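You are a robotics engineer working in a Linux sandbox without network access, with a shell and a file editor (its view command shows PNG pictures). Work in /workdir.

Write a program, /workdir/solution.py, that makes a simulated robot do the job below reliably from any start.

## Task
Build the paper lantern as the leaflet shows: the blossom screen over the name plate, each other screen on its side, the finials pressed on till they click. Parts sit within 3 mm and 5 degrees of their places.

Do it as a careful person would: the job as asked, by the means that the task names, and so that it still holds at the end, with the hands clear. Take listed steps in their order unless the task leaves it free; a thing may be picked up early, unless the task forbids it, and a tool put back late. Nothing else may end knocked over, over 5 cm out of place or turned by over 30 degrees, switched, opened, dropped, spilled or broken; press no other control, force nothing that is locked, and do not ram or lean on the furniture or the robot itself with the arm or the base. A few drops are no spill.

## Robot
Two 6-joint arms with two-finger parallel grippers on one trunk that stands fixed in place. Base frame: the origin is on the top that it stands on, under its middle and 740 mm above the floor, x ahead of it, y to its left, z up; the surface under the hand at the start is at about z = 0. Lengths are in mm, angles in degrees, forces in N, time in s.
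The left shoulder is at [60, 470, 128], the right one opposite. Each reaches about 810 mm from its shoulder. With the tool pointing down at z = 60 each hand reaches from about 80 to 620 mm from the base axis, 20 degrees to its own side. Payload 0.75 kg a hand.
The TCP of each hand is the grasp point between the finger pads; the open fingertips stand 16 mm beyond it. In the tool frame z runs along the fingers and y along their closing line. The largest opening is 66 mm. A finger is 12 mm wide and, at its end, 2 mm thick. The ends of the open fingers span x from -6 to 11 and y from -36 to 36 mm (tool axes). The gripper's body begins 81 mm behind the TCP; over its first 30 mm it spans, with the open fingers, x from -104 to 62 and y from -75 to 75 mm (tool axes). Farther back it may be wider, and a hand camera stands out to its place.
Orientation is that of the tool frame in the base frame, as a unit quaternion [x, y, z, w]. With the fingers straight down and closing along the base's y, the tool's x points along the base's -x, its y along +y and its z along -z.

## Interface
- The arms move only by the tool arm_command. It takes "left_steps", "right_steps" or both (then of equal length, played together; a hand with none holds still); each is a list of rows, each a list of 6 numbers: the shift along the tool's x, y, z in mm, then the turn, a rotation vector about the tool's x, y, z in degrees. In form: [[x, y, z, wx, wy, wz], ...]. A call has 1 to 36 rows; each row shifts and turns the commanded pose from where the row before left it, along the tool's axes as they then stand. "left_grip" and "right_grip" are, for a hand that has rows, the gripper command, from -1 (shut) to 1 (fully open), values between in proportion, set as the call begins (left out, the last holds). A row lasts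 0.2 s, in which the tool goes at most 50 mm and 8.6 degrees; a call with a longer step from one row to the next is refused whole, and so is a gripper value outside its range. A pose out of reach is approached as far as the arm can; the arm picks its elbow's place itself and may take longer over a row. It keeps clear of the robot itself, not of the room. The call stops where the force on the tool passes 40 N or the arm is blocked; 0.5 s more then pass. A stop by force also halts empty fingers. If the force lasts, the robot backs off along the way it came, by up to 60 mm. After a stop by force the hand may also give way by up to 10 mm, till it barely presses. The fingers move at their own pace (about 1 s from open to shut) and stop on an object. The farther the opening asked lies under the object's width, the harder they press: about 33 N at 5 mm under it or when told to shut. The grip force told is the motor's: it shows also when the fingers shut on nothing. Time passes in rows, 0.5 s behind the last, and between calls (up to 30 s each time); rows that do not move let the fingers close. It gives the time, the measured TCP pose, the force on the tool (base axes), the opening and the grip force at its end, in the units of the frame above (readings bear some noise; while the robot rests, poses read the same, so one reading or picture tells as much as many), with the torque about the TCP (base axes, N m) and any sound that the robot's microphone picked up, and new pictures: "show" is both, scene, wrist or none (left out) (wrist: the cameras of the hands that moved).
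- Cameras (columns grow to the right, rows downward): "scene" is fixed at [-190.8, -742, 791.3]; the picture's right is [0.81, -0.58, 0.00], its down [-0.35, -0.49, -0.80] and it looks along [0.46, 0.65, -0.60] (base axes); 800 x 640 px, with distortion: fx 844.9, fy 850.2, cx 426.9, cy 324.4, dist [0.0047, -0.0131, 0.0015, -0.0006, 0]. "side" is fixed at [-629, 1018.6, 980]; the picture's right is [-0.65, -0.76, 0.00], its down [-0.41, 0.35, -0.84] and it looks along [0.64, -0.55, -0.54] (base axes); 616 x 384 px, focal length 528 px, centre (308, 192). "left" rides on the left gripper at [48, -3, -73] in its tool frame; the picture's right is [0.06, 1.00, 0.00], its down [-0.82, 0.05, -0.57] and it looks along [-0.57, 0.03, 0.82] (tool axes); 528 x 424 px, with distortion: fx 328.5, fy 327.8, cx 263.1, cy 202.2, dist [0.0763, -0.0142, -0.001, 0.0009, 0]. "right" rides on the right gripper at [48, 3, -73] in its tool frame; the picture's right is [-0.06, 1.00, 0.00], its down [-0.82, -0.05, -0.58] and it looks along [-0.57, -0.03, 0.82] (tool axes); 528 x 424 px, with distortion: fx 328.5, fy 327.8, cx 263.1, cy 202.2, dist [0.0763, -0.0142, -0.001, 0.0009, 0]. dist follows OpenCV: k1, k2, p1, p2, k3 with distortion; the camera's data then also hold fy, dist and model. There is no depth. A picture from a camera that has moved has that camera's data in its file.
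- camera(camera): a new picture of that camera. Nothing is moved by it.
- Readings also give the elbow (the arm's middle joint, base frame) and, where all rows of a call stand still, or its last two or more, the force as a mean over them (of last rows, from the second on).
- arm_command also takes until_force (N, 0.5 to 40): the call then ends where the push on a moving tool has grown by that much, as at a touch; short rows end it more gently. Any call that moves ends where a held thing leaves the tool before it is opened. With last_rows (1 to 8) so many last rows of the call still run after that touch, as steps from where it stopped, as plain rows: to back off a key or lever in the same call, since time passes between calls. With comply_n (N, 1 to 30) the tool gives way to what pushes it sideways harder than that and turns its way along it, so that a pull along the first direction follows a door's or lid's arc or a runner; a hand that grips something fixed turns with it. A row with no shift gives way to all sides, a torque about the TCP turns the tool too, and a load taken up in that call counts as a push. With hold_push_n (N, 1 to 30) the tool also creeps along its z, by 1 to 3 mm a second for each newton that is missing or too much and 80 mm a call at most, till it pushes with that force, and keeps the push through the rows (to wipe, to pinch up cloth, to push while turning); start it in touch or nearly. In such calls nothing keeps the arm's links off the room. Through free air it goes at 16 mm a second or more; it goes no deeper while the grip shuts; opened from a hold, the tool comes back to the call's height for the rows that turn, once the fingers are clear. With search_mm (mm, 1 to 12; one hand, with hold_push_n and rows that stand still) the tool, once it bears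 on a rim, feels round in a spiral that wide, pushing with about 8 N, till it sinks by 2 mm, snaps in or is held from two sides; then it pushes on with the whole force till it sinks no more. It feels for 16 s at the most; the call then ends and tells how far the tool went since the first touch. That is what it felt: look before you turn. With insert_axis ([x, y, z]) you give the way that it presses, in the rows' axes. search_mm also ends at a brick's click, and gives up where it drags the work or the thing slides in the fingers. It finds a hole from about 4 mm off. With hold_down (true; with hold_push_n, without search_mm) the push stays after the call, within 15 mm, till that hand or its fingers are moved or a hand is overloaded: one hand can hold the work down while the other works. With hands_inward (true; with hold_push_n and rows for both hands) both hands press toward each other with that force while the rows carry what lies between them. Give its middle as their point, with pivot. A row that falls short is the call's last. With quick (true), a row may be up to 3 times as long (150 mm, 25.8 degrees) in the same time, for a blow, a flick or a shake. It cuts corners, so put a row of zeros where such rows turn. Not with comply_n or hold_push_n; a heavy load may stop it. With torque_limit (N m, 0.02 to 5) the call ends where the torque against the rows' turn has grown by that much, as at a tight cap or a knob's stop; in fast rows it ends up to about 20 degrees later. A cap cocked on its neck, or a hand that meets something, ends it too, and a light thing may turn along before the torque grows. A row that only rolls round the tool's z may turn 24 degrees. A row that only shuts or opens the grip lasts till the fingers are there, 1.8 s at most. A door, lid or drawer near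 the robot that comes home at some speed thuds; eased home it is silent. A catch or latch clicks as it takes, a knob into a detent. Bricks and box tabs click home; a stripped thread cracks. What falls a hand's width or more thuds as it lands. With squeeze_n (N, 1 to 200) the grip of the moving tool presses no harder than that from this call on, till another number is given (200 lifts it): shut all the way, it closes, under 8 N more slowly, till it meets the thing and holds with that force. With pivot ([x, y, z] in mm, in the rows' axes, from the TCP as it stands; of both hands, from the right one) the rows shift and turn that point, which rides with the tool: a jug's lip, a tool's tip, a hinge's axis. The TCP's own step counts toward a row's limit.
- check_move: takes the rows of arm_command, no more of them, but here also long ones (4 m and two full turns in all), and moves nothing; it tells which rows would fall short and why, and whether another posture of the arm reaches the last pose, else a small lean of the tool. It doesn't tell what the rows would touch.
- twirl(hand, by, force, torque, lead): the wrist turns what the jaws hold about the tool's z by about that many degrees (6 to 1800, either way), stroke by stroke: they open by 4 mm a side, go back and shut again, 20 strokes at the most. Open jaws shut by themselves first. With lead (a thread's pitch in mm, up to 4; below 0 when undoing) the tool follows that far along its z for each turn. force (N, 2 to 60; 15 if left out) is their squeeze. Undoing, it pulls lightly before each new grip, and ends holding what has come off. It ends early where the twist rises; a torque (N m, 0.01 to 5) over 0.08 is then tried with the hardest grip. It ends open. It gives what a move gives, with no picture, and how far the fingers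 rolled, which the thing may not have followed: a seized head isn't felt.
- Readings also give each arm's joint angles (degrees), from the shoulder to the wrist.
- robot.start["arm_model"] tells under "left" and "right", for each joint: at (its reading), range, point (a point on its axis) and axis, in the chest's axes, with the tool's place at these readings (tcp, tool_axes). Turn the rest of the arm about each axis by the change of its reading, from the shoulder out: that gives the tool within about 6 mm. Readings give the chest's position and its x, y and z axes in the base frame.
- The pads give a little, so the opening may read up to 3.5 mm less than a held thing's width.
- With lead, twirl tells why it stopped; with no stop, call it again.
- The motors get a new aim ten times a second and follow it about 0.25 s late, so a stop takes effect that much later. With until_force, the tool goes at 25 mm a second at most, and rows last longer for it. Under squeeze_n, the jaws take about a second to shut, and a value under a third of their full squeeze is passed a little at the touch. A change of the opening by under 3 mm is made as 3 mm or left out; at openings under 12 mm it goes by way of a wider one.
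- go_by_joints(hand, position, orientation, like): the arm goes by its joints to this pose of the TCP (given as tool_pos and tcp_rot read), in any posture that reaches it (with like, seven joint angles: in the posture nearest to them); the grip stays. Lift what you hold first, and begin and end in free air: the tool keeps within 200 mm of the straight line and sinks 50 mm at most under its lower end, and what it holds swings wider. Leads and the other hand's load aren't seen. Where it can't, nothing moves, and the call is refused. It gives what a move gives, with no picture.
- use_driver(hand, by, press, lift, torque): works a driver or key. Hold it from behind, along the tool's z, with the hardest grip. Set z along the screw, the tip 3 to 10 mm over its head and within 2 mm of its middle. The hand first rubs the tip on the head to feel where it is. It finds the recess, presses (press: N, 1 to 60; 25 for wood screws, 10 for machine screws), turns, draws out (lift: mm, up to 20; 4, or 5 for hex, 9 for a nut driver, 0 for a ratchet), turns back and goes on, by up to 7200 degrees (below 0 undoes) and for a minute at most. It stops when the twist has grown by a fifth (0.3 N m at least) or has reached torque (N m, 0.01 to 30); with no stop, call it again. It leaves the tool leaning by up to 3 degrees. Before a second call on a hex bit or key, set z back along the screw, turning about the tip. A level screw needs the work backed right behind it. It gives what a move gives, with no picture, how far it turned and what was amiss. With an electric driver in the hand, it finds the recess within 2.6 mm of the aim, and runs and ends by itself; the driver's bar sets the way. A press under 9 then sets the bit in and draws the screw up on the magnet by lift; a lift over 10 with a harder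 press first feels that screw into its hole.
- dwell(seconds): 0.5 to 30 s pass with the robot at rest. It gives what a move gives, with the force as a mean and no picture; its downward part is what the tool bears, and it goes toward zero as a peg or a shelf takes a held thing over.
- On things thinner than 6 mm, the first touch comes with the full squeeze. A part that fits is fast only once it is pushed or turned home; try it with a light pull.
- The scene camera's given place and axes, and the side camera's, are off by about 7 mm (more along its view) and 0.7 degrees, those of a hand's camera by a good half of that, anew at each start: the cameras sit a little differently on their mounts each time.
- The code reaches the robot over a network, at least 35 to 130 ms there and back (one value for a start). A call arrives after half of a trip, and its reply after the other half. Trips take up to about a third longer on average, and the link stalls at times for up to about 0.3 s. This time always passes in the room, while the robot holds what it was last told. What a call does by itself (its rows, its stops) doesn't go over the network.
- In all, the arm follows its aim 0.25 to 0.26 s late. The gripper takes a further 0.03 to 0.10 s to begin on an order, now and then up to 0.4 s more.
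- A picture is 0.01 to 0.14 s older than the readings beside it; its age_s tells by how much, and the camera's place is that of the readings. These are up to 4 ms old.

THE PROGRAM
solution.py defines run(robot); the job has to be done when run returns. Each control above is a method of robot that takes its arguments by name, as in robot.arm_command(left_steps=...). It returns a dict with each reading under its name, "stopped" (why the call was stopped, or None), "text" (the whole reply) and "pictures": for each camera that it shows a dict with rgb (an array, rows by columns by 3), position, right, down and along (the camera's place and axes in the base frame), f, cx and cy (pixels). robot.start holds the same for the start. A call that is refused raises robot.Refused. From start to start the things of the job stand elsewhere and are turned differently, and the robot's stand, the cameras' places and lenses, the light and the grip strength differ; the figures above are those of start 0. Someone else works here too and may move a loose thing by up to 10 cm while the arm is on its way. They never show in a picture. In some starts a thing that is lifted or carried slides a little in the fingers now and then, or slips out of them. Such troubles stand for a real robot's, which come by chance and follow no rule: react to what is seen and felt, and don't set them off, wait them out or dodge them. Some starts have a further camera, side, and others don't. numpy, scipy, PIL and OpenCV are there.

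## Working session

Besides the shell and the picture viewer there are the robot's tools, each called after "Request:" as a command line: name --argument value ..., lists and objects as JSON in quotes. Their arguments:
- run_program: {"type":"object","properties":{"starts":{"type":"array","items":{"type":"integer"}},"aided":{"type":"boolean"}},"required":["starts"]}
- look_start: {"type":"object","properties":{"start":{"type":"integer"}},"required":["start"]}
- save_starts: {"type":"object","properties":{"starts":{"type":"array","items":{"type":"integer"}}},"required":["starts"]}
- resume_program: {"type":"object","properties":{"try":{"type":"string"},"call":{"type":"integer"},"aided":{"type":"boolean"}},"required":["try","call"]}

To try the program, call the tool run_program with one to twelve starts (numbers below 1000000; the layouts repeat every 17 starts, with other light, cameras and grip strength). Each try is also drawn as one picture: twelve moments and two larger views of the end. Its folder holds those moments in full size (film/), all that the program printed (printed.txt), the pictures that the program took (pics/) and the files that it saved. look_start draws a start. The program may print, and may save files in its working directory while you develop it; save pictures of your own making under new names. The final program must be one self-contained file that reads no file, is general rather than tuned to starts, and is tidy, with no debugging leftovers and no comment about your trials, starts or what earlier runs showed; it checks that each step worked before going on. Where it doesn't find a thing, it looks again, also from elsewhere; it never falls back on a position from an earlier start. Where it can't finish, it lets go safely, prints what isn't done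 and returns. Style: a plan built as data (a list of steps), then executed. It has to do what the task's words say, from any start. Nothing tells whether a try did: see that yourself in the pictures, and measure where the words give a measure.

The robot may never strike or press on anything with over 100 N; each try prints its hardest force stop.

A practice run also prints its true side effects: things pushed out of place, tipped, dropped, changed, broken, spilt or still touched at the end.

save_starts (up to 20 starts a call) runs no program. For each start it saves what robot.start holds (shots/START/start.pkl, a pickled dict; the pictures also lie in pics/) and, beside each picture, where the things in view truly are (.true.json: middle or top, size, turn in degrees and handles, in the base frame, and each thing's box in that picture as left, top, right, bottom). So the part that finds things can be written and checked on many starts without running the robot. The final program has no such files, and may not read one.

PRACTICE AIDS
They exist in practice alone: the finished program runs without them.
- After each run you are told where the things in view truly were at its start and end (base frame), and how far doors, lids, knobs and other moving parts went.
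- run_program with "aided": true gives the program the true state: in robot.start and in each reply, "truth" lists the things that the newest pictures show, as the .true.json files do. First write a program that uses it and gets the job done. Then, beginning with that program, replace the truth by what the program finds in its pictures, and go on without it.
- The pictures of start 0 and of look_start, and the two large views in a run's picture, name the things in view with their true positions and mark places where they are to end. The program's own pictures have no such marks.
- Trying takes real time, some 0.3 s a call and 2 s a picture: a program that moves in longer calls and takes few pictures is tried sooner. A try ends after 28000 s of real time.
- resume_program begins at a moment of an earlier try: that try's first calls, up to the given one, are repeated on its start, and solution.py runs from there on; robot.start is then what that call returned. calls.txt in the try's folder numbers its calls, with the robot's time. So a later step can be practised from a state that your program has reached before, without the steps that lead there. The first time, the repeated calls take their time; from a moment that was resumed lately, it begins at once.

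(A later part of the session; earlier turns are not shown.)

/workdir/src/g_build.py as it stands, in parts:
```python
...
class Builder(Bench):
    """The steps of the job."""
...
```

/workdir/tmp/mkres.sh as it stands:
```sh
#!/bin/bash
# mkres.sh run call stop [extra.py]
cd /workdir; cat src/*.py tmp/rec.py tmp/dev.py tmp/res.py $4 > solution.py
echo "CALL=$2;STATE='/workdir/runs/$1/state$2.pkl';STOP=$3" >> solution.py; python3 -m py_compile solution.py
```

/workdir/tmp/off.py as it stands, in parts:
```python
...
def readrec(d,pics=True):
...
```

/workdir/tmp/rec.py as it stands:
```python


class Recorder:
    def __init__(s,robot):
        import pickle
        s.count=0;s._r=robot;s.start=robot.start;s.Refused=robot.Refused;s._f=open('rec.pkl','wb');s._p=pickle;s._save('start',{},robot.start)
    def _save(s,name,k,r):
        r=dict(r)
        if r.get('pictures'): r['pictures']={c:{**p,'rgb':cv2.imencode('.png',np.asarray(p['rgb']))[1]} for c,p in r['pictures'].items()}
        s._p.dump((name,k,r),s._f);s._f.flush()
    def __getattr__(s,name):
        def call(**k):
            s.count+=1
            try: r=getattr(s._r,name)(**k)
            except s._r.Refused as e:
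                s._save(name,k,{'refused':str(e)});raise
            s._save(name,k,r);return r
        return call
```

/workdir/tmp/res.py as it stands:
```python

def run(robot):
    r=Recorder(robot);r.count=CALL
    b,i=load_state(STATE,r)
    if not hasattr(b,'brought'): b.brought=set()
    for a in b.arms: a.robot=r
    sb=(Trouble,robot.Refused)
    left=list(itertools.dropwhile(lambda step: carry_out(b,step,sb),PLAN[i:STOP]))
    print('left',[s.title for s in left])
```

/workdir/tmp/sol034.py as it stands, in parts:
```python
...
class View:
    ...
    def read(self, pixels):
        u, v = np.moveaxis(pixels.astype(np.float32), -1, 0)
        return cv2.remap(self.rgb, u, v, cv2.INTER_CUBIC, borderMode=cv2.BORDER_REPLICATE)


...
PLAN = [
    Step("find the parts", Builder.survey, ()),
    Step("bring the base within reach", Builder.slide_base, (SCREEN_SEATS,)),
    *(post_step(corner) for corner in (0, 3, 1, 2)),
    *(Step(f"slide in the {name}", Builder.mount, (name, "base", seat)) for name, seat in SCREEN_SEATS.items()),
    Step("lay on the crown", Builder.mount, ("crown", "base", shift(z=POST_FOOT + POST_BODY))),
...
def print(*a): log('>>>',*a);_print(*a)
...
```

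Request:
resume_program --try "034_start202" --call 649

```text
start 202: the program crashed; ended at 1036 s after 0 calls; force stops 0; side effects: none; picture: runs/035_start202/film.png
truly, at the start (base frame, mm): lantern base middle [218.0, 103.0, 54.0], turned -71.0 degrees; grooved post middle [235.0, 342.0, 81.0], turned -90.0 degrees; grooved post middle [295.0, 342.0, 81.0], turned 0.0 degrees; grooved post middle [235.0, 287.0, 81.0], turned -90.0 degrees; grooved post middle [295.0, 287.0, 81.0], turned 180.0 degrees; pink blossom screen middle [300.0, -95.0, 59.0], turned -90.0 degrees; green bamboo screen middle [200.0, -95.0, 59.0], turned -90.0 degrees; red leaf screen middle [350.0, -95.0, 59.0], turned -90.0 degrees; blue snowflake screen middle [250.0, -95.0, 59.0], turned -90.0 degrees; crown frame middle [443.0, 315.0, 16.0], turned -103.0 degrees; finial middle [163.0, -204.0, 16.0], turned -159.0 degrees; finial middle [239.0, -231.0, 16.0], turned 173.0 degrees; finial middle [408.0, -202.0, 16.0], turned -146.0 degrees; finial middle [286.0, -279.0, 16.0], turned 148.0 degrees
truly, at the end (base frame, mm): lantern base middle [218.0, 103.0, 54.0], turned -71.0 degrees; grooved post middle [257.0, 182.0, 93.0], turned -161.0 degrees; grooved post middle [179.0, 25.0, 93.0], turned 19.0 degrees; grooved post middle [140.0, 142.0, 93.0], turned -70.0 degrees; grooved post middle [297.0, 64.0, 93.0], turned 109.0 degrees; pink blossom screen middle [159.0, 84.0, 88.0], turned 109.0 degrees; green bamboo screen middle [238.0, 44.0, 88.0], turned -162.0 degrees; red leaf screen middle [277.0, 123.0, 88.0], turned -71.0 degrees; blue snowflake screen middle [199.0, 162.0, 88.0], turned -161.0 degrees; crown frame middle [218.0,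 103.0, 150.0], turned -162.0 degrees; finial middle [139.0, 143.0, 172.0], turned 125.0 degrees; finial middle [179.0, 25.0, 172.0], turned 129.0 degrees; finial middle [297.0, 64.0, 174.0], turned -144.0 degrees; finial middle [286.0, -279.0, 16.0], turned 148.0 degrees
Traceback (most recent call last):
  File "solution.py", line 1927, in run
    left=list(itertools.dropwhile(lambda step: carry_out(b,step,sb),PLAN[i:STOP]))
  File "solution.py", line 1927, in <lambda>
    left=list(itertools.dropwhile(lambda step: carry_out(b,step,sb),PLAN[i:STOP]))
                                               ~~~~~~~~~^^^^^^^^^^^
  File "solution.py", line 1911, in carry_out
    log('=====',_n(b),i,step.title,round(time.process_time()));dump_state(b,i);return _carry(b,step,sb)
                                                                                      ~~~~~~^^^^^^^^^^^
  File "solution.py", line 1815, in carry_out
    step.action(builder, *step.arguments)
    ~~~~~~~~~~~^^^^^^^^^^^^^^^^^^^^^^^^^^
  File "solution.py", line 1724, in press_home
    (part,) = [part for part, (_, place) in self.mounted.items() if place is seat]
    ^^^^^^^
ValueError: not enough values to unpack (expected 1, got 0)
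```

```bash
cd /workdir && python3 - <<'E'
s=open('tmp/res.py').read()
s=s.replace("    for a in b.arms: a.robot=r\n","    for a in b.arms: a.robot=r\n    for p,(h,T) in b.mounted.items():\n        b.mounted[p]=h,next((s.arguments[-1] for s in PLAN if s.action is Builder.mount and s.arguments[0]==p.name and np.allclose(s.arguments[-1],T)),T)\n")
open('tmp/res.py','w').write(s)
E
tmp/mkres.sh 034_start202 649 None
```

```text
(no output)
```

Request:
resume_program --try "034_start202" --call 649

```text
start 202: the program ran to its end; ended at 1229 s after 112 calls; force stops 0; side effects: none; picture: runs/036_start202/film.png
truly, at the start (base frame, mm): lantern base middle [218.0, 103.0, 54.0], turned -71.0 degrees; grooved post middle [235.0, 342.0, 81.0], turned -90.0 degrees; grooved post middle [295.0, 342.0, 81.0], turned 0.0 degrees; grooved post middle [235.0, 287.0, 81.0], turned -90.0 degrees; grooved post middle [295.0, 287.0, 81.0], turned 180.0 degrees; pink blossom screen middle [300.0, -95.0, 59.0], turned -90.0 degrees; green bamboo screen middle [200.0, -95.0, 59.0], turned -90.0 degrees; red leaf screen middle [350.0, -95.0, 59.0], turned -90.0 degrees; blue snowflake screen middle [250.0, -95.0, 59.0], turned -90.0 degrees; crown frame middle [443.0, 315.0, 16.0], turned -103.0 degrees; finial middle [163.0, -204.0, 16.0], turned -159.0 degrees; finial middle [239.0, -231.0, 16.0], turned 173.0 degrees; finial middle [408.0, -202.0, 16.0], turned -146.0 degrees; finial middle [286.0, -279.0, 16.0], turned 148.0 degrees
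truly, at the end (base frame, mm): lantern base middle [218.0, 103.0, 54.0], turned -71.0 degrees; grooved post middle [257.0, 182.0, 93.0], turned -162.0 degrees; grooved post middle [179.0, 25.0, 93.0], turned 18.0 degrees; grooved post middle [140.0, 142.0, 93.0], turned -71.0 degrees; grooved post middle [297.0, 64.0, 93.0], turned 109.0 degrees; pink blossom screen middle [159.0, 83.0, 88.0], turned 108.0 degrees; green bamboo screen middle [238.0, 44.0, 88.0], turned -161.0 degrees; red leaf screen middle [277.0, 123.0, 88.0], turned -71.0 degrees; blue snowflake screen middle [198.0, 162.0, 88.0], turned -162.0 degrees; crown frame middle [218.0, 104.0, 150.0], turned -161.0 degrees; finial middle [140.0, 142.0, 172.0], turned 124.0 degrees; finial middle [179.0, 25.0, 172.0], turned 127.0 degrees; finial middle [297.0, 64.0, 172.0], turned -143.0 degrees; finial middle [257.0, 182.0, 172.0], turned 106.0 degrees
set a finial on pin 2: the finial is not where it was
left []
```

```bash
cd /workdir && cat > tmp/t38.py <<'E'
from off import *
R=readrec(glob.glob("runs/"+sys.argv[1]+"*")[0],False)
for j in range(int(sys.argv[2]),int(sys.argv[3])):
    n,k,r=R[j]
    if n=='arm_command': print(j,k.get('left_grip'),np.round([s[2] for s in k.get('left_steps',[])],1),r['left_tool_pos'],r['left_ft_force'],r['left_finger_gap'],r['left_grasp_force'],r.get('heard'),(r['stopped'] or '')[:20])
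E
python3 tmp/t38.py 036_start202 9 26 | cut -c1-160; python3 tmp/t38.py 036_start202 96 108 | cut -c1-160
```

```text
10 None [3.8 0. ] [296.1, 57.3, 204.3] [3.0, -6.3, 1.6] 12.4 0.1 None 
11 None [2.5 2.5 2.5 2.5 0. ] [296.2, 57.4, 200.6] [2.0, -3.0, 1.1] 11.8 0.3 None 
12 None [2.5 0. ] [296.3, 57.2, 200.2] [2.8, -4.4, 6.2] 12.1 1.2 None 
13 None [2.5 0. ] [296.3, 57.2, 199.7] [2.5, -3.8, 8.8] 12.4 2.3 None 
14 None [2.5 0. ] [296.4, 57.0, 199.5] [2.4, -3.1, 9.3] 12.7 2.7 None 
15 None [2.5 0. ] [296.3, 57.2, 199.3] [1.9, -2.9, 11.1] 13.0 3.1 None 
16 None [2.5 0. ] [296.1, 57.6, 200.1] [-1.7, 2.4, 3.5] 12.1 3.7 None stopped in row 2 (le
17 None [2.5 0. ] [296.1, 57.5, 200.2] [1.7, -3.1, 4.3] 11.8 2.9 None 
18 None [2.5 0. ] [296.9, 56.1, 200.5] [2.1, -2.4, 7.7] 11.8 2.8 None 
19 None [2.5 0. ] [297.2, 55.3, 200.4] [2.2, -3.4, 10.0] 11.8 3.2 None 
20 None [2.5 0. ] [297.2, 55.2, 200.4] [1.2, -3.0, 11.0] 12.1 3.3 None 
21 None [2.5 0. ] [297.2, 55.2, 200.3] [1.6, -3.2, 13.9] 12.1 4.0 None 
22 None [2.5 0. ] [294.2, 54.4, 204.8] [-0.7, -0.2, 16.6] 11.8 0.2 snap 
23 None [-6.2 -6.2  0. ] [292.6, 53.5, 204.9] [-1.6, 0.5, 8.3] 11.8 0.1 None 
24 0.1515151515151516 [0. 0. 0. 0. 0. 0.] [292.8, 53.5, 203.3] [-0.7, 0.7, 0.3] 37.8 0.1 None 
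25 None [-5.  -5.  -8.3 -8.3 -8.3 -8.3 -8.3  0. ] [293.0, 53.1, 250.6] [-2.9, 3.5, -1.8] 37.8 0.1 None 
98 None [3.4 3.4 3.4 3.4 3.2 3.2 3.2 0. ] [256.3, 174.3, 224.8] [0.2, -0.1, 1.4] 12.4 0.2 None 
101 None [2.6 2.  2.  0. ] [256.9, 175.4, 214.4] [1.4, -2.5, 1.6] 12.4 0.0 None 
104 None [3.4 3.3 0. ] [257.8, 175.0, 207.9] [2.1, -1.3, 1.1] 12.4 0.0 None 
105 None [2.5 2.5 2.5 2.5 0. ] [258.2, 177.2, 204.8] [0.8, 0.7, 7.5] 12.1 0.1 snap 
106 None [-3.1  0. ] [258.3, 177.3, 204.8] [1.4, -0.9, 7.1] 12.1 0.0 None 
107 0.1515151515151516 [0. 0. 0. 0. 0. 0.] [257.0, 177.8, 202.5] [0.6, -1.4, 1.4] 38.1 0.0 None 
```

```bash
cd /workdir && cat src/*.py > solution.py && cp solution.py tmp/sol037.py && python3 - <<'E'
import ast,re,collections
s=open('solution.py').read();t=ast.parse(s)
names=collections.Counter(re.findall(r'[A-Za-z_]\w*',s))
defs=[n.name for n in ast.walk(t) if isinstance(n,(ast.FunctionDef,ast.ClassDef))]
defs+=[x.id for n in ast.walk(t) if isinstance(n,ast.Assign) for y in n.targets for x in ast.walk(y) if isinstance(x,ast.Name)]
defs+=[x.attr for n in ast.walk(t) if isinstance(n,ast.Assign) for y in n.targets for x in ast.walk(y) if isinstance(x,ast.Attribute)]
defs+=[a.asname or a.name for n in ast.walk(t) if isinstance(n,(ast.Import,ast.ImportFrom)) for a in n.names]
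print('once only:',[d for d in set(defs) if names[d]<2]);print(len(s.splitlines()),'lines; longest',max(map(len,s.splitlines())))
for f in ast.walk(t):
    if isinstance(f,ast.FunctionDef):
        used={n.id for n in ast.walk(f) if isinstance(n,ast.Name) and isinstance(n.ctx,ast.Load)}
        for a in [a.arg for a in f.args.args+f.args.kwonlyargs]+[n.id for n in ast.walk(f) if isinstance(n,ast.Name) and isinstance(n.ctx,ast.Store)]:
            if a not in used and a not in('_','self'): print('unused',f.name,a)
E
grep -n "open(\|truth\|pickle\|print(" solution.py
```

```text
once only: ['run', 'ix_']
1827 lines; longest 120
1818:            print(f"{step.title}: {trouble}")
1827:    print("Not done: " + "; ".join(step.title for step in left_to_do) if left_to_do else "The lantern is built.")
```

Request:
run_program --starts '[212,213,214,215,216,217,218,219,220,221,222,223]'

```text
start 212: the program ran to its end; ended at 1172 s after 688 calls; force stops 0; side effects: none; picture: runs/037_start212/film.png
truly, at the start (base frame, mm): lantern base middle [225.0, 116.0, 54.0], turned -99.0 degrees; grooved post middle [185.0, 343.0, 81.0], turned -90.0 degrees; grooved post middle [245.0, 342.0, 81.0], turned 0.0 degrees; grooved post middle [185.0, 288.0, 81.0], turned -90.0 degrees; grooved post middle [245.0, 288.0, 81.0], turned 180.0 degrees; pink blossom screen middle [250.0, -95.0, 59.0], turned -90.0 degrees; green bamboo screen middle [150.0, -95.0, 59.0], turned -90.0 degrees; red leaf screen middle [300.0, -95.0, 59.0], turned -90.0 degrees; blue snowflake screen middle [200.0, -95.0, 59.0], turned -90.0 degrees; crown frame middle [396.0, 330.0, 16.0], turned -87.0 degrees; finial middle [310.0, -245.0, 16.0], turned 174.0 degrees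; finial middle [105.0, -168.0, 16.0], turned -170.0 degrees; finial middle [265.0, -191.0, 16.0], turned 169.0 degrees; finial middle [204.0, -215.0, 16.0], turned -175.0 degrees; lantern leaflet middle [609.0, 540.0, 133.0], turned -90.0 degrees
truly, at the end (base frame, mm): lantern base middle [225.0, 116.0, 54.0], turned -99.0 degrees; grooved post middle [174.0, 187.0, 93.0], turned -99.0 degrees; grooved post middle [154.0, 65.0, 93.0], turned -9.0 degrees; grooved post middle [296.0, 167.0, 93.0], turned 171.0 degrees; grooved post middle [276.0, 44.0, 93.0], turned 81.0 degrees; pink blossom screen middle [164.0, 126.0, 88.0], turned -99.0 degrees; green bamboo screen middle [214.0, 55.0, 88.0], turned 171.0 degrees; red leaf screen middle [286.0, 105.0, 88.0], turned -100.0 degrees; blue snowflake screen middle [235.0, 177.0, 88.0], turned -9.0 degrees; crown frame middle [225.0, 116.0, 150.0], turned 171.0 degrees; finial middle [174.0, 187.0, 172.0], turned -167.0 degrees; finial middle [296.0, 167.0, 172.0], turned 81.0 degrees; finial middle [276.0, 44.0, 172.0], turned 166.0 degrees; finial middle [154.0, 65.0, 172.0], turned 172.0 degrees; lantern leaflet middle [609.0, 540.0, 133.0], turned -90.0 degrees
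set a finial on pin 4: the finial is not where it was
The lantern is built.

start 213: the program ran to its end; ended at 1183 s after 700 calls; force stops 0; side effects: none; picture: runs/037_start213/film.png
truly, at the start (base frame, mm): lantern base middle [190.0, 139.0, 54.0], turned -83.0 degrees; grooved post middle [185.0, 343.0, 81.0], turned -90.0 degrees; grooved post middle [245.0, 342.0, 81.0], turned 0.0 degrees; grooved post middle [185.0, 288.0, 81.0], turned -90.0 degrees; grooved post middle [245.0, 288.0, 81.0], turned 180.0 degrees; pink blossom screen middle [250.0, -95.0, 59.0], turned -90.0 degrees; green bamboo screen middle [150.0, -95.0, 59.0], turned -90.0 degrees; red leaf screen middle [300.0, -95.0, 59.0], turned -90.0 degrees; blue snowflake screen middle [200.0, -95.0, 59.0], turned -90.0 degrees; crown frame middle [395.0, 320.0, 16.0], turned -90.0 degrees; finial middle [119.0, -186.0, 16.0], turned 161.0 degrees; finial middle [103.0, -286.0, 16.0], turned -152.0 degrees; finial middle [359.0, -86.0, 16.0], turned -158.0 degrees; finial middle [390.0, -251.0, 16.0], turned -173.0 degrees; lantern leaflet middle [595.0, 534.0, 133.0], turned -88.0 degrees
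truly, at the end (base frame, mm): lantern base middle [190.0, 139.0, 54.0], turned -83.0 degrees; grooved post middle [122.0, 194.0, 93.0], turned -84.0 degrees; grooved post middle [135.0, 70.0, 93.0], turned 7.0 degrees; grooved post middle [244.0, 208.0, 93.0], turned -174.0 degrees; grooved post middle [259.0, 84.0, 93.0], turned 97.0 degrees; pink blossom screen middle [128.0, 132.0, 88.0], turned -84.0 degrees; green bamboo screen middle [197.0, 77.0, 88.0], turned -173.0 degrees; red leaf screen middle [252.0, 145.0, 88.0], turned -83.0 degrees; blue snowflake screen middle [183.0, 201.0, 88.0], turned -174.0 degrees; crown frame middle [191.0, 139.0, 150.0], turned -173.0 degrees; finial middle [259.0, 84.0, 172.0], turned 124.0 degrees; finial middle [244.0, 207.0, 172.0], turned 98.0 degrees; finial middle [136.0, 70.0, 172.0], turned 143.0 degrees; finial middle [122.0, 194.0, 172.0], turned 165.0 degrees; lantern leaflet middle [595.0, 534.0, 133.0], turned -88.0 degrees
set a finial on pin 3: the finial is not where it was
The lantern is built.

start 214: the program ran to its end; ended at 1168 s after 707 calls; force stops 0; side effects: none; picture: runs/037_start214/film.png
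truly, at the start (base frame, mm): lantern base middle [173.0, 97.0, 54.0], turned -100.0 degrees; grooved post middle [185.0, 342.0, 81.0], turned -90.0 degrees; grooved post middle [245.0, 342.0, 81.0], turned 0.0 degrees; grooved post middle [185.0, 287.0, 81.0], turned -90.0 degrees; grooved post middle [245.0, 287.0, 81.0], turned 180.0 degrees; pink blossom screen middle [250.0, -95.0, 59.0], turned -90.0 degrees; green bamboo screen middle [150.0, -95.0, 59.0], turned -90.0 degrees; red leaf screen middle [300.0, -95.0, 59.0], turned -90.0 degrees; blue snowflake screen middle [200.0, -95.0, 59.0], turned -90.0 degrees; crown frame middle [390.0, 316.0, 16.0], turned -101.0 degrees; finial middle [79.0, -204.0, 16.0], turned -158.0 degrees; finial middle [155.0, -204.0, 16.0], turned -178.0 degrees; finial middle [167.0, -249.0, 16.0], turned -172.0 degrees; finial middle [327.0, -307.0, 16.0], turned -144.0 degrees
truly, at the end (base frame, mm): lantern base middle [173.0, 97.0, 54.0], turned -100.0 degrees; grooved post middle [122.0, 168.0, 93.0], turned -100.0 degrees; grooved post middle [100.0, 46.0, 93.0], turned -10.0 degrees; grooved post middle [245.0, 147.0, 93.0], turned 170.0 degrees; grooved post middle [223.0, 25.0, 93.0], turned 80.0 degrees; pink blossom screen middle [111.0, 107.0, 88.0], turned -100.0 degrees; green bamboo screen middle [161.0, 35.0, 88.0], turned 170.0 degrees; red leaf screen middle [234.0, 85.0, 88.0], turned -100.0 degrees; blue snowflake screen middle [183.0, 157.0, 88.0], turned 170.0 degrees; crown frame middle [173.0, 96.0, 150.0], turned 170.0 degrees; finial middle [245.0, 147.0, 172.0], turned 140.0 degrees; finial middle [223.0, 25.0, 172.0], turned -177.0 degrees; finial middle [100.0, 46.0, 172.0], turned 143.0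 degrees; finial middle [122.0, 168.0, 172.0], turned 137.0 degrees; lantern leaflet middle [609.0, 540.0, 133.0], turned -90.0 degrees
The lantern is built.

start 215: the program ran to its end; ended at 1264 s after 739 calls; force stops 0; side effects: none; picture: runs/037_start215/film.png
truly, at the start (base frame, mm): lantern base middle [211.0, 52.0, 54.0], turned -87.0 degrees; grooved post middle [185.0, 292.0, 81.0], turned -90.0 degrees; grooved post middle [245.0, 292.0, 81.0], turned 0.0 degrees; grooved post middle [185.0, 237.0, 81.0], turned -90.0 degrees; grooved post middle [245.0, 237.0, 81.0], turned 180.0 degrees; pink blossom screen middle [250.0, -145.0, 59.0], turned -90.0 degrees; green bamboo screen middle [150.0, -145.0, 59.0], turned -90.0 degrees; red leaf screen middle [300.0, -145.0, 59.0], turned -90.0 degrees; blue snowflake screen middle [200.0, -145.0, 59.0], turned -90.0 degrees; crown frame middle [391.0, 254.0, 16.0], turned -86.0 degrees; finial middle [328.0, -251.0, 16.0], turned -154.0 degrees; finial middle [143.0, -364.0, 16.0], turned -163.0 degrees; finial middle [389.0, -146.0, 16.0], turned 165.0 degrees; finial middle [179.0, -274.0, 16.0], turned 170.0 degrees
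truly, at the end (base frame, mm): lantern base middle [249.0, 49.0, 54.0], turned -87.0 degrees; grooved post middle [308.0, 114.0, 93.0], turned -177.0 degrees; grooved post middle [190.0, -16.0, 93.0], turned 3.0 degrees; grooved post middle [184.0, 108.0, 93.0], turned -87.0 degrees; grooved post middle [314.0, -10.0, 93.0], turned 93.0 degrees; pink blossom screen middle [187.0, 46.0, 88.0], turned -87.0 degrees; green bamboo screen middle [252.0, -13.0, 88.0], turned 2.0 degrees; red leaf screen middle [311.0, 52.0, 88.0], turned -87.0 degrees; blue snowflake screen middle [246.0, 111.0, 88.0], turned 2.0 degrees; crown frame middle [249.0, 49.0, 150.0], turned -178.0 degrees; finial middle [190.0, -16.0, 172.0], turned 93.0 degrees; finial middle [315.0, -11.0, 172.0], turned 136.0 degrees; finial middle [184.0, 109.0, 172.0], turned 86.0 degrees; finial middle [308.0, 114.0, 172.0], turned 7.0 degrees; lantern leaflet middle [609.0, 490.0, 133.0], turned -90.0 degrees
set a finial on pin 2: the finial is not where it was
The lantern is built.

start 216: the program ran to its end; ended at 1319 s after 779 calls; force stops 0; side effects: none; picture: runs/037_start216/film.png
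truly, at the start (base frame, mm): lantern base middle [194.0, 72.0, 54.0], turned -80.0 degrees; grooved post middle [185.0, 292.0, 81.0], turned -90.0 degrees; grooved post middle [245.0, 292.0, 81.0], turned 0.0 degrees; grooved post middle [185.0, 237.0, 81.0], turned -90.0 degrees; grooved post middle [245.0, 237.0, 81.0], turned 180.0 degrees; pink blossom screen middle [250.0, -145.0, 59.0], turned -90.0 degrees; green bamboo screen middle [150.0, -145.0, 59.0], turned -90.0 degrees; red leaf screen middle [300.0, -145.0, 59.0], turned -90.0 degrees; blue snowflake screen middle [200.0, -145.0, 59.0], turned -90.0 degrees; crown frame middle [390.0, 285.0, 16.0], turned -93.0 degrees; finial middle [97.0, -182.0, 16.0], turned -170.0 degrees; finial middle [216.0, -292.0, 16.0], turned -159.0 degrees; finial middle [403.0, -147.0, 16.0], turned -177.0 degrees; lantern leaflet middle [593.0, 489.0, 133.0], turned -89.0 degrees
truly, at the end (base frame, mm): lantern base middle [235.0, 82.0, 54.0], turned -81.0 degrees; grooved post middle [164.0, 135.0, 93.0], turned -81.0 degrees; grooved post middle [305.0, 30.0, 93.0], turned 98.0 degrees; grooved post middle [183.0, 12.0, 93.0], turned 11.0 degrees; grooved post middle [287.0, 153.0, 93.0], turned -172.0 degrees; pink blossom screen middle [174.0, 74.0, 88.0], turned -82.0 degrees; green bamboo screen middle [244.0, 21.0, 88.0], turned 8.0 degrees; red leaf screen middle [296.0, 91.0, 88.0], turned -82.0 degrees; blue snowflake screen middle [226.0, 144.0, 88.0], turned -172.0 degrees; crown frame middle [235.0, 83.0, 150.0], turned -171.0 degrees; finial middle [287.0, 153.0, 172.0], turned 113.0 degrees; finial middle [183.0, 12.0, 172.0], turned -158.0 degrees; finial middle [164.0, 135.0, 172.0], turned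 -158.0 degrees; finial middle [305.0, 30.0, 172.0], turned 174.0 degrees; lantern leaflet middle [593.0, 489.0, 133.0], turned -89.0 degrees
slide in the bamboo screen: the bamboo screen does not go in
The lantern is built.

start 217: the program ran to its end; ended at 1210 s after 680 calls; force stops 0; side effects: none; picture: runs/037_start217/film.png
truly, at the start (base frame, mm): lantern base middle [216.0, 116.0, 54.0], turned -103.0 degrees; grooved post middle [185.0, 342.0, 81.0], turned -90.0 degrees; grooved post middle [245.0, 342.0, 81.0], turned 0.0 degrees; grooved post middle [185.0, 287.0, 81.0], turned -90.0 degrees; grooved post middle [245.0, 287.0, 81.0], turned 180.0 degrees; pink blossom screen middle [250.0, -95.0, 59.0], turned -90.0 degrees; green bamboo screen middle [150.0, -95.0, 59.0], turned -90.0 degrees; red leaf screen middle [300.0, -95.0, 59.0], turned -90.0 degrees; blue snowflake screen middle [200.0, -95.0, 59.0], turned -90.0 degrees; crown frame middle [407.0, 327.0, 16.0], turned -94.0 degrees; finial middle [115.0, -140.0, 16.0], turned 170.0 degrees; finial middle [146.0, -305.0, 16.0], turned -164.0 degrees; finial middle [133.0, -183.0, 16.0], turned 166.0 degrees; finial middle [354.0, -193.0, 16.0], turned 168.0 degrees; lantern leaflet middle [606.0, 517.0, 133.0], turned -90.0 degrees
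truly, at the end (base frame, mm): lantern base middle [216.0, 116.0, 54.0], turned -103.0 degrees; grooved post middle [169.0, 190.0, 93.0], turned -103.0 degrees; grooved post middle [290.0, 163.0, 93.0], turned 167.0 degrees; grooved post middle [141.0, 69.0, 93.0], turned -13.0 degrees; grooved post middle [263.0, 42.0, 93.0], turned 77.0 degrees; pink blossom screen middle [155.0, 130.0, 88.0], turned -103.0 degrees; green bamboo screen middle [202.0, 55.0, 88.0], turned 167.0 degrees; red leaf screen middle [276.0, 102.0, 88.0], turned -103.0 degrees; blue snowflake screen middle [229.0, 176.0, 88.0], turned -13.0 degrees; crown frame middle [216.0, 116.0, 150.0], turned 168.0 degrees; finial middle [290.0, 163.0, 172.0], turned 32.0 degrees; finial middle [169.0, 190.0, 172.0], turned 169.0 degrees; finial middle [263.0, 42.0, 172.0], turned 130.0 degrees; finial middle [141.0, 69.0, 172.0], turned 141.0 degrees; lantern leaflet middle [606.0, 517.0, 133.0], turned -90.0 degrees
The lantern is built.

start 218: the program ran to its end; ended at 1155 s after 717 calls; force stops 0; side effects: none; picture: runs/037_start218/film.png
truly, at the start (base frame, mm): lantern base middle [223.0, 117.0, 54.0], turned -105.0 degrees; grooved post middle [185.0, 342.0, 81.0], turned -90.0 degrees; grooved post middle [245.0, 342.0, 81.0], turned 0.0 degrees; grooved post middle [185.0, 287.0, 81.0], turned -90.0 degrees; grooved post middle [245.0, 287.0, 81.0], turned 180.0 degrees; pink blossom screen middle [250.0, -95.0, 59.0], turned -90.0 degrees; green bamboo screen middle [150.0, -95.0, 59.0], turned -90.0 degrees; red leaf screen middle [300.0, -95.0, 59.0], turned -90.0 degrees; blue snowflake screen middle [200.0, -95.0, 59.0], turned -90.0 degrees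; crown frame middle [397.0, 334.0, 16.0], turned -88.0 degrees; finial middle [108.0, -238.0, 16.0], turned 172.0 degrees; finial middle [335.0, -170.0, 16.0], turned -164.0 degrees; finial middle [301.0, -227.0, 16.0], turned 156.0 degrees; finial middle [396.0, -267.0, 16.0], turned -169.0 degrees; lantern leaflet middle [609.0, 540.0, 133.0], turned -90.0 degrees
truly, at the end (base frame, mm): lantern base middle [223.0, 117.0, 54.0], turned -105.0 degrees; grooved post middle [180.0, 193.0, 93.0], turned -105.0 degrees; grooved post middle [147.0, 74.0, 93.0], turned -15.0 degrees; grooved post middle [299.0, 161.0, 93.0], turned 165.0 degrees; grooved post middle [267.0, 41.0, 93.0], turned 75.0 degrees; pink blossom screen middle [163.0, 134.0, 88.0], turned -105.0 degrees; green bamboo screen middle [207.0, 58.0, 88.0], turned 165.0 degrees; red leaf screen middle [283.0, 101.0, 88.0], turned -105.0 degrees; blue snowflake screen middle [239.0, 177.0, 88.0], turned -15.0 degrees; crown frame middle [223.0, 117.0, 150.0], turned -105.0 degrees; finial middle [299.0, 161.0, 172.0], turned 113.0 degrees; finial middle [267.0, 41.0, 172.0], turned -148.0 degrees; finial middle [180.0, 193.0, 172.0], turned 136.0 degrees; finial middle [147.0, 74.0, 172.0], turned 159.0 degrees; lantern leaflet middle [609.0, 540.0, 133.0], turned -90.0 degrees
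set a finial on pin 1: the finial is not where it was
The lantern is built.

start 219: the program ran to its end; ended at 1126 s after 668 calls; force stops 0; side effects: none; picture: runs/037_start219/film.png
truly, at the start (base frame, mm): lantern base middle [218.0, 103.0, 54.0], turned -71.0 degrees; grooved post middle [235.0, 342.0, 81.0], turned -90.0 degrees; grooved post middle [295.0, 342.0, 81.0], turned 0.0 degrees; grooved post middle [235.0, 287.0, 81.0], turned -90.0 degrees; grooved post middle [295.0, 287.0, 81.0], turned 180.0 degrees; pink blossom screen middle [300.0, -95.0, 59.0], turned -90.0 degrees; green bamboo screen middle [200.0, -95.0, 59.0], turned -90.0 degrees; red leaf screen middle [350.0, -95.0, 59.0], turned -90.0 degrees; blue snowflake screen middle [250.0, -95.0, 59.0], turned -90.0 degrees; crown frame middle [443.0, 315.0, 16.0], turned -103.0 degrees; finial middle [163.0, -204.0, 16.0], turned -159.0 degrees; finial middle [239.0, -231.0, 16.0], turned 173.0 degrees; finial middle [408.0, -202.0, 16.0], turned -146.0 degrees; finial middle [286.0, -279.0, 16.0], turned 148.0 degrees; lantern leaflet middle [659.0, 540.0, 133.0], turned -90.0 degrees
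truly, at the end (base frame, mm): lantern base middle [218.0, 103.0, 54.0], turned -71.0 degrees; grooved post middle [257.0, 182.0, 93.0], turned -162.0 degrees; grooved post middle [179.0, 24.0, 93.0], turned 18.0 degrees; grooved post middle [139.0, 142.0, 93.0], turned -72.0 degrees; grooved post middle [297.0, 64.0, 93.0], turned 108.0 degrees; pink blossom screen middle [159.0, 83.0, 88.0], turned 109.0 degrees; green bamboo screen middle [238.0, 44.0, 88.0], turned -162.0 degrees; red leaf screen middle [277.0, 123.0, 88.0], turned -71.0 degrees; blue snowflake screen middle [198.0, 162.0, 88.0], turned -162.0 degrees; crown frame middle [218.0, 103.0, 150.0], turned -162.0 degrees; finial middle [297.0, 64.0, 172.0], turned 172.0 degrees; finial middle [257.0, 182.0, 172.0], turned 179.0 degrees; finial middle [179.0, 24.0, 172.0], turned -174.0 degrees; finial middle [139.0, 142.0, 172.0], turned 119.0 degrees; lantern leaflet middle [659.0, 540.0, 133.0], turned -90.0 degrees
The lantern is built.

start 220: the program ran to its end; ended at 1147 s after 690 calls; force stops 0; side effects: none; picture: runs/037_start220/film.png
truly, at the start (base frame, mm): lantern base middle [194.0, 130.0, 54.0], turned -85.0 degrees; grooved post middle [185.0, 343.0, 81.0], turned -90.0 degrees; grooved post middle [245.0, 342.0, 81.0], turned 0.0 degrees; grooved post middle [185.0, 288.0, 81.0], turned -90.0 degrees; grooved post middle [245.0, 288.0, 81.0], turned 180.0 degrees; pink blossom screen middle [250.0, -95.0, 59.0], turned -90.0 degrees; green bamboo screen middle [150.0, -95.0, 59.0], turned -90.0 degrees; red leaf screen middle [300.0, -95.0, 59.0], turned -90.0 degrees; blue snowflake screen middle [200.0, -95.0, 59.0], turned -90.0 degrees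; crown frame middle [390.0, 332.0, 16.0], turned -90.0 degrees; finial middle [178.0, -223.0, 16.0], turned -167.0 degrees; finial middle [113.0, -253.0, 16.0], turned -161.0 degrees; finial middle [378.0, -107.0, 16.0], turned 162.0 degrees; finial middle [280.0, -211.0, 16.0], turned 175.0 degrees
truly, at the end (base frame, mm): lantern base middle [194.0, 130.0, 54.0], turned -85.0 degrees; grooved post middle [128.0, 187.0, 93.0], turned -85.0 degrees; grooved post middle [137.0, 63.0, 93.0], turned 4.0 degrees; grooved post middle [251.0, 197.0, 93.0], turned -175.0 degrees; grooved post middle [261.0, 73.0, 93.0], turned 94.0 degrees; pink blossom screen middle [132.0, 125.0, 88.0], turned -85.0 degrees; green bamboo screen middle [199.0, 68.0, 88.0], turned -176.0 degrees; red leaf screen middle [256.0, 134.0, 88.0], turned -86.0 degrees; blue snowflake screen middle [190.0, 192.0, 88.0], turned -176.0 degrees; crown frame middle [194.0, 130.0, 150.0], turned -175.0 degrees; finial middle [128.0, 187.0, 172.0], turned 98.0 degrees; finial middle [251.0, 197.0, 172.0], turned 148.0 degrees; finial middle [137.0, 63.0, 172.0], turned 55.0 degrees; finial middle [261.0, 73.0, 172.0], turned -174.0 degrees; lantern leaflet middle [591.0, 541.0, 133.0], turned -90.0 degrees
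The lantern is built.

start 221: the program ran to its end; ended at 1229 s after 709 calls; force stops 0; side effects: none; picture: runs/037_start221/film.png
truly, at the start (base frame, mm): lantern base middle [178.0, 100.0, 54.0], turned -102.0 degrees; grooved post middle [185.0, 342.0, 81.0], turned -90.0 degrees; grooved post middle [245.0, 342.0, 81.0], turned 0.0 degrees; grooved post middle [185.0, 287.0, 81.0], turned -90.0 degrees; grooved post middle [245.0, 287.0, 81.0], turned 180.0 degrees; pink blossom screen middle [250.0, -95.0, 59.0], turned -90.0 degrees; green bamboo screen middle [150.0, -95.0, 59.0], turned -90.0 degrees; red leaf screen middle [300.0, -95.0, 59.0], turned -90.0 degrees; blue snowflake screen middle [200.0, -95.0, 59.0], turned -90.0 degrees; crown frame middle [377.0, 334.0, 16.0], turned -68.0 degrees; finial middle [84.0, -112.0, 16.0], turned 144.0 degrees; finial middle [92.0, -251.0, 16.0], turned 173.0 degrees; finial middle [188.0, -207.0, 16.0], turned 150.0 degrees; finial middle [174.0, -293.0, 16.0], turned 179.0 degrees
truly, at the end (base frame, mm): lantern base middle [178.0, 100.0, 54.0], turned -102.0 degrees; grooved post middle [130.0, 174.0, 93.0], turned -102.0 degrees; grooved post middle [104.0, 52.0, 93.0], turned -12.0 degrees; grooved post middle [252.0, 148.0, 93.0], turned 168.0 degrees; grooved post middle [226.0, 26.0, 93.0], turned 78.0 degrees; pink blossom screen middle [117.0, 113.0, 88.0], turned -102.0 degrees; green bamboo screen middle [165.0, 40.0, 88.0], turned 168.0 degrees; red leaf screen middle [239.0, 87.0, 88.0], turned -102.0 degrees; blue snowflake screen middle [191.0, 161.0, 88.0], turned 168.0 degrees; crown frame middle [179.0, 100.0, 150.0], turned 168.0 degrees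; finial middle [252.0, 148.0, 172.0], turned 73.0 degrees; finial middle [226.0, 26.0, 172.0], turned 76.0 degrees; finial middle [130.0, 174.0, 172.0], turned 62.0 degrees; finial middle [104.0, 52.0, 172.0], turned 131.0 degrees; lantern leaflet middle [609.0, 540.0, 133.0], turned -90.0 degrees
The lantern is built.

start 222: the program ran to its end; ended at 1153 s after 701 calls; force stops 0; side effects: none; picture: runs/037_start222/film.png
truly, at the start (base frame, mm): lantern base middle [234.0, 127.0, 54.0], turned -90.0 degrees; grooved post middle [185.0, 342.0, 81.0], turned -90.0 degrees; grooved post middle [245.0, 342.0, 81.0], turned 0.0 degrees; grooved post middle [185.0, 287.0, 81.0], turned -90.0 degrees; grooved post middle [245.0, 287.0, 81.0], turned 180.0 degrees; pink blossom screen middle [250.0, -95.0, 59.0], turned -90.0 degrees; green bamboo screen middle [150.0, -95.0, 59.0], turned -90.0 degrees; red leaf screen middle [300.0, -95.0, 59.0], turned -90.0 degrees; blue snowflake screen middle [200.0, -95.0, 59.0], turned -90.0 degrees; crown frame middle [379.0, 315.0, 16.0], turned -93.0 degrees; finial middle [152.0, -219.0, 16.0], turned 174.0 degrees; finial middle [187.0, -282.0, 16.0], turned 174.0 degrees; finial middle [318.0, -196.0, 16.0], turned -179.0 degrees; finial middle [298.0, -292.0, 16.0], turned -167.0 degrees; lantern leaflet middle [606.0, 540.0, 133.0], turned -89.0 degrees
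truly, at the end (base frame, mm): lantern base middle [234.0, 127.0, 54.0], turned -90.0 degrees; grooved post middle [172.0, 189.0, 93.0], turned -90.0 degrees; grooved post middle [171.0, 66.0, 93.0], turned 0.0 degrees; grooved post middle [296.0, 189.0, 93.0], turned 180.0 degrees; grooved post middle [296.0, 65.0, 93.0], turned 90.0 degrees; pink blossom screen middle [172.0, 128.0, 88.0], turned -90.0 degrees; green bamboo screen middle [234.0, 66.0, 88.0], turned 0.0 degrees; red leaf screen middle [296.0, 127.0, 88.0], turned -90.0 degrees; blue snowflake screen middle [234.0, 189.0, 88.0], turned 0.0 degrees; crown frame middle [234.0, 127.0, 150.0], turned 180.0 degrees; finial middle [296.0, 65.0, 172.0], turned 158.0 degrees; finial middle [296.0, 189.0, 172.0], turned 15.0 degrees; finial middle [171.0, 66.0, 172.0], turned 148.0 degrees; finial middle [172.0, 189.0, 172.0], turned 175.0 degrees; lantern leaflet middle [606.0, 540.0, 133.0], turned -89.0 degrees
set a finial on pin 1: the finial is not where it was
The lantern is built.

start 223: the program ran to its end; ended at 1312 s after 763 calls; force stops 0; side effects: none; picture: runs/037_start223/film.png
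truly, at the start (base frame, mm): lantern base middle [225.0, 115.0, 54.0], turned -77.0 degrees; grooved post middle [185.0, 343.0, 81.0], turned -90.0 degrees; grooved post middle [245.0, 342.0, 81.0], turned 0.0 degrees; grooved post middle [185.0, 288.0, 81.0], turned -90.0 degrees; grooved post middle [245.0, 288.0, 81.0], turned 180.0 degrees; pink blossom screen middle [250.0, -95.0, 59.0], turned -90.0 degrees; green bamboo screen middle [150.0, -95.0, 59.0], turned -90.0 degrees; red leaf screen middle [300.0, -95.0, 59.0], turned -90.0 degrees; blue snowflake screen middle [200.0, -95.0, 59.0], turned -90.0 degrees; crown frame middle [379.0, 336.0, 16.0], turned -93.0 degrees; finial middle [97.0, -86.0, 16.0], turned -161.0 degrees; finial middle [151.0, -298.0, 16.0], turned -152.0 degrees; finial middle [386.0, -112.0, 16.0], turned -171.0 degrees; finial middle [174.0, -228.0, 16.0], turned 148.0 degrees; lantern leaflet middle [597.0, 532.0, 133.0], turned -90.0 degrees
truly, at the end (base frame, mm): lantern base middle [225.0, 115.0, 54.0], turned -77.0 degrees; grooved post middle [150.0, 161.0, 93.0], turned -77.0 degrees; grooved post middle [178.0, 40.0, 93.0], turned 13.0 degrees; grooved post middle [271.0, 189.0, 93.0], turned -167.0 degrees; grooved post middle [299.0, 68.0, 93.0], turned 102.0 degrees; pink blossom screen middle [164.0, 101.0, 88.0], turned -77.0 degrees; green bamboo screen middle [238.0, 54.0, 88.0], turned 13.0 degrees; red leaf screen middle [285.0, 128.0, 88.0], turned -77.0 degrees; blue snowflake screen middle [211.0, 175.0, 88.0], turned 13.0 degrees; crown frame middle [225.0, 115.0, 150.0], turned -167.0 degrees; finial middle [299.0, 68.0, 172.0], turned 90.0 degrees; finial middle [271.0, 189.0, 172.0], turned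 77.0 degrees; finial middle [178.0, 40.0, 172.0], turned 158.0 degrees; finial middle [150.0, 161.0, 172.0], turned 107.0 degrees; lantern leaflet middle [597.0, 532.0, 133.0], turned -90.0 degrees
set a finial on pin 4: the right arm did not get through: stopped in row 14 (right hand): the held thing left the tool; the commanded pose is now the measured one
set a finial on pin 4: the finial is not where it was
set a finial on pin 2: the finial is not where it was
The lantern is built.
```

```bash
cd /workdir; ls runs/037_start223; grep -n "left the tool\|stopped" runs/037_start223/calls.txt | head; head -5 runs/037_start223/calls.txt | cut -c1-200; cmp solution.py tmp/sol037.py && echo same
```

```text
calls.txt
film
film.png
pics
printed.txt
solution.py
1 4.9 s arm_command
2 8.5 s arm_command
3 8.6 s camera
4 15.2 s arm_command
5 15.3 s camera
same
```

View /workdir/runs/037_start223/film.png

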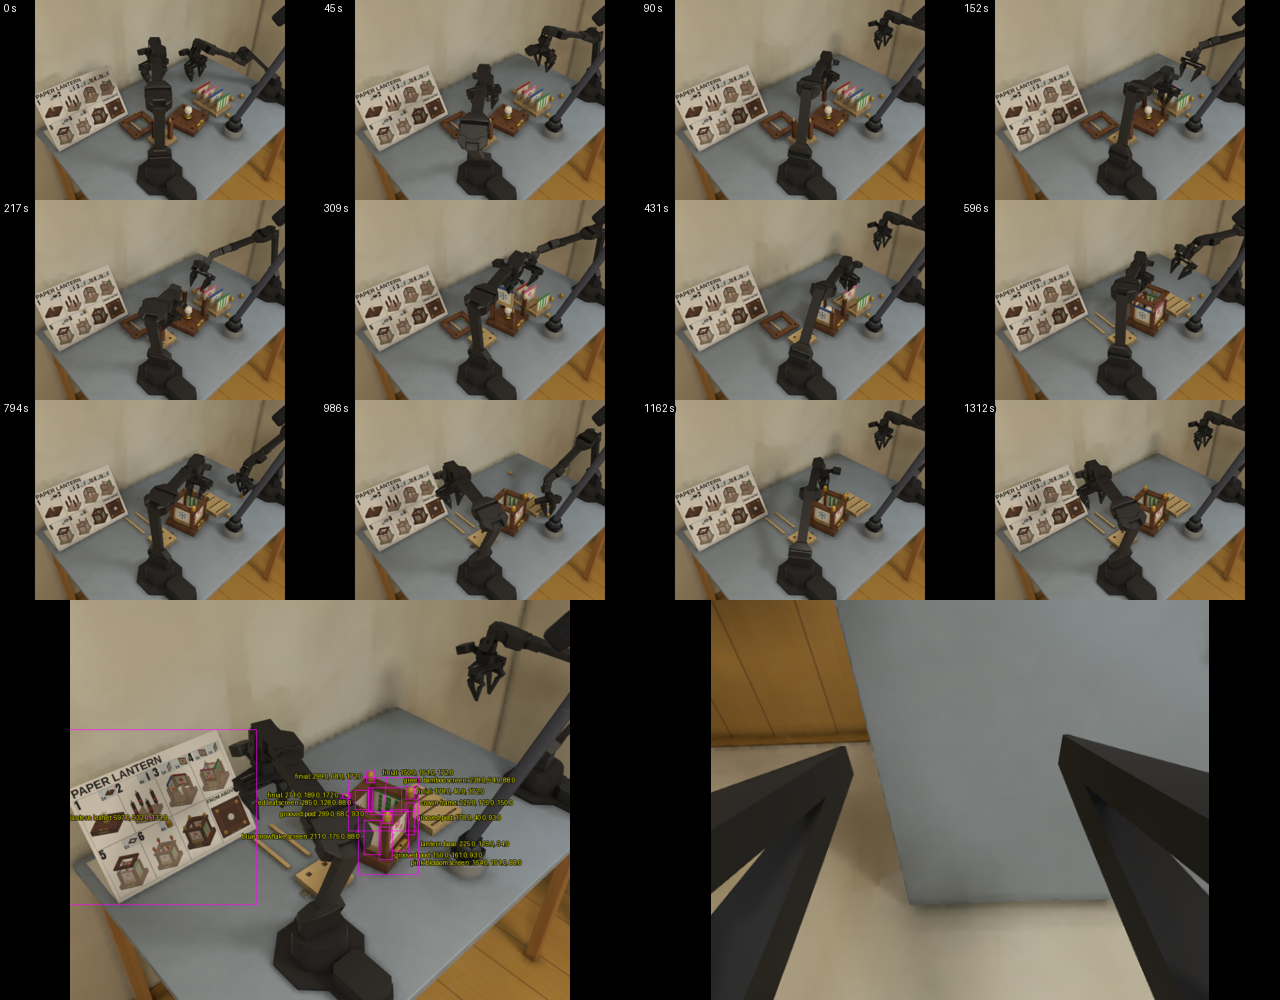

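```bash
cd /workdir && cat > tmp/t39.py <<'E'
import numpy as np
# base | 4 posts | blossom bamboo leaf snowflake | crown (x y turn each) | 4 finials (x y)
D={212:"225 116 -99 174 187 -99 154 65 -9 296 167 171 276 44 81 164 126 -99 214 55 171 286 105 -100 235 177 -9 225 116 171 174 187 296 167 276 44 154 65",
213:"190 139 -83 122 194 -84 135 70 7 244 208 -174 259 84 97 128 132 -84 197 77 -173 252 145 -83 183 201 -174 191 139 -173 259 84 244 207 136 70 122 194",
214:"173 97 -100 122 168 -100 100 46 -10 245 147 170 223 25 80 111 107 -100 161 35 170 234 85 -100 183 157 170 173 96 170 245 147 223 25 100 46 122 168",
215:"249 49 -87 308 114 -177 190 -16 3 184 108 -87 314 -10 93 187 46 -87 252 -13 2 311 52 -87 246 111 2 249 49 -178 190 -16 315 -11 184 109 308 114",
216:"235 82 -81 164 135 -81 305 30 98 183 12 11 287 153 -172 174 74 -82 244 21 8 296 91 -82 226 144 -172 235 83 -171 287 153 183 12 164 135 305 30",
217:"216 116 -103 169 190 -103 290 163 167 141 69 -13 263 42 77 155 130 -103 202 55 167 276 102 -103 229 176 -13 216 116 168 290 163 169 190 263 42 141 69",
218:"223 117 -105 180 193 -105 147 74 -15 299 161 165 267 41 75 163 134 -105 207 58 165 283 101 -105 239 177 -15 223 117 -105 299 161 267 41 180 193 147 74",
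219:"218 103 -71 257 182 -162 179 24 18 139 142 -72 297 64 108 159 83 109 238 44 -162 277 123 -71 198 162 -162 218 103 -162 297 64 257 182 179 24 139 142",
220:"194 130 -85 128 187 -85 137 63 4 251 197 -175 261 73 94 132 125 -85 199 68 -176 256 134 -86 190 192 -176 194 130 -175 128 187 251 197 137 63 261 73",
221:"178 100 -102 130 174 -102 104 52 -12 252 148 168 226 26 78 117 113 -102 165 40 168 239 87 -102 191 161 168 179 100 168 252 148 226 26 130 174 104 52",
222:"234 127 -90 172 189 -90 171 66 0 296 189 180 296 65 90 172 128 -90 234 66 0 296 127 -90 234 189 0 234 127 180 296 65 296 189 171 66 172 189",
223:"225 115 -77 150 161 -77 178 40 13 271 189 -167 299 68 102 164 101 -77 238 54 13 285 128 -77 211 175 13 225 115 -167 299 68 271 189 178 40 150 161"}
w=lambda a,p:abs((a+p/2)%p-p/2)
for k,s in D.items():
    v=np.array(s.split(),float);T=v[:30].reshape(10,3);F=v[30:].reshape(4,2);b=T[0]
    loc=lambda p:complex(*(p[:2]-b[:2]))*np.exp(-1j*np.radians(b[2]))
    C=[-62-62j,62-62j,62+62j,-62+62j];mm=[];dg=[]
    for p in T[1:5]:
        i=np.argmin([abs(loc(p)-c) for c in C]);mm.append(abs(loc(p)-C[i]));dg.append(w(p[2]-b[2]-90*i,360))
    for p,c,a in zip(T[5:9],(-62j,62,62j,-62),(0,90,0,90)): mm.append(abs(loc(p)-c));dg.append(w(p[2]-b[2]-a,180))
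    mm.append(abs(loc(T[9])));dg.append(w(T[9][2]-b[2],90))
    assert len({int(np.argmin([abs(loc(p)-c) for c in C])) for p in F})==4
    mm+=[min(abs(loc(p)-c) for c in C) for p in F]
    print(k,'worst %.1f mm %.0f deg'%(max(mm),max(dg)))
E
python3 tmp/t39.py; ls runs/037_start223/pics | wc -l; ls runs/037_start216/film
```

```text
212 worst 1.3 mm 1 deg
213 worst 1.6 mm 1 deg
214 worst 1.6 mm 0 deg
215 worst 1.6 mm 1 deg
216 worst 1.7 mm 2 deg
217 worst 1.0 mm 1 deg
218 worst 1.0 mm 0 deg
219 worst 0.6 mm 1 deg
220 worst 1.4 mm 1 deg
221 worst 1.0 mm 0 deg
222 worst 1.4 mm 0 deg
223 worst 1.1 mm 1 deg
604
00_0s.png
01_45s.png
02_111s.png
03_160s.png
04_224s.png
05_319s.png
06_403s.png
07_557s.png
08_780s.png
09_965s.png
10_1128s.png
11_1319s.png
```

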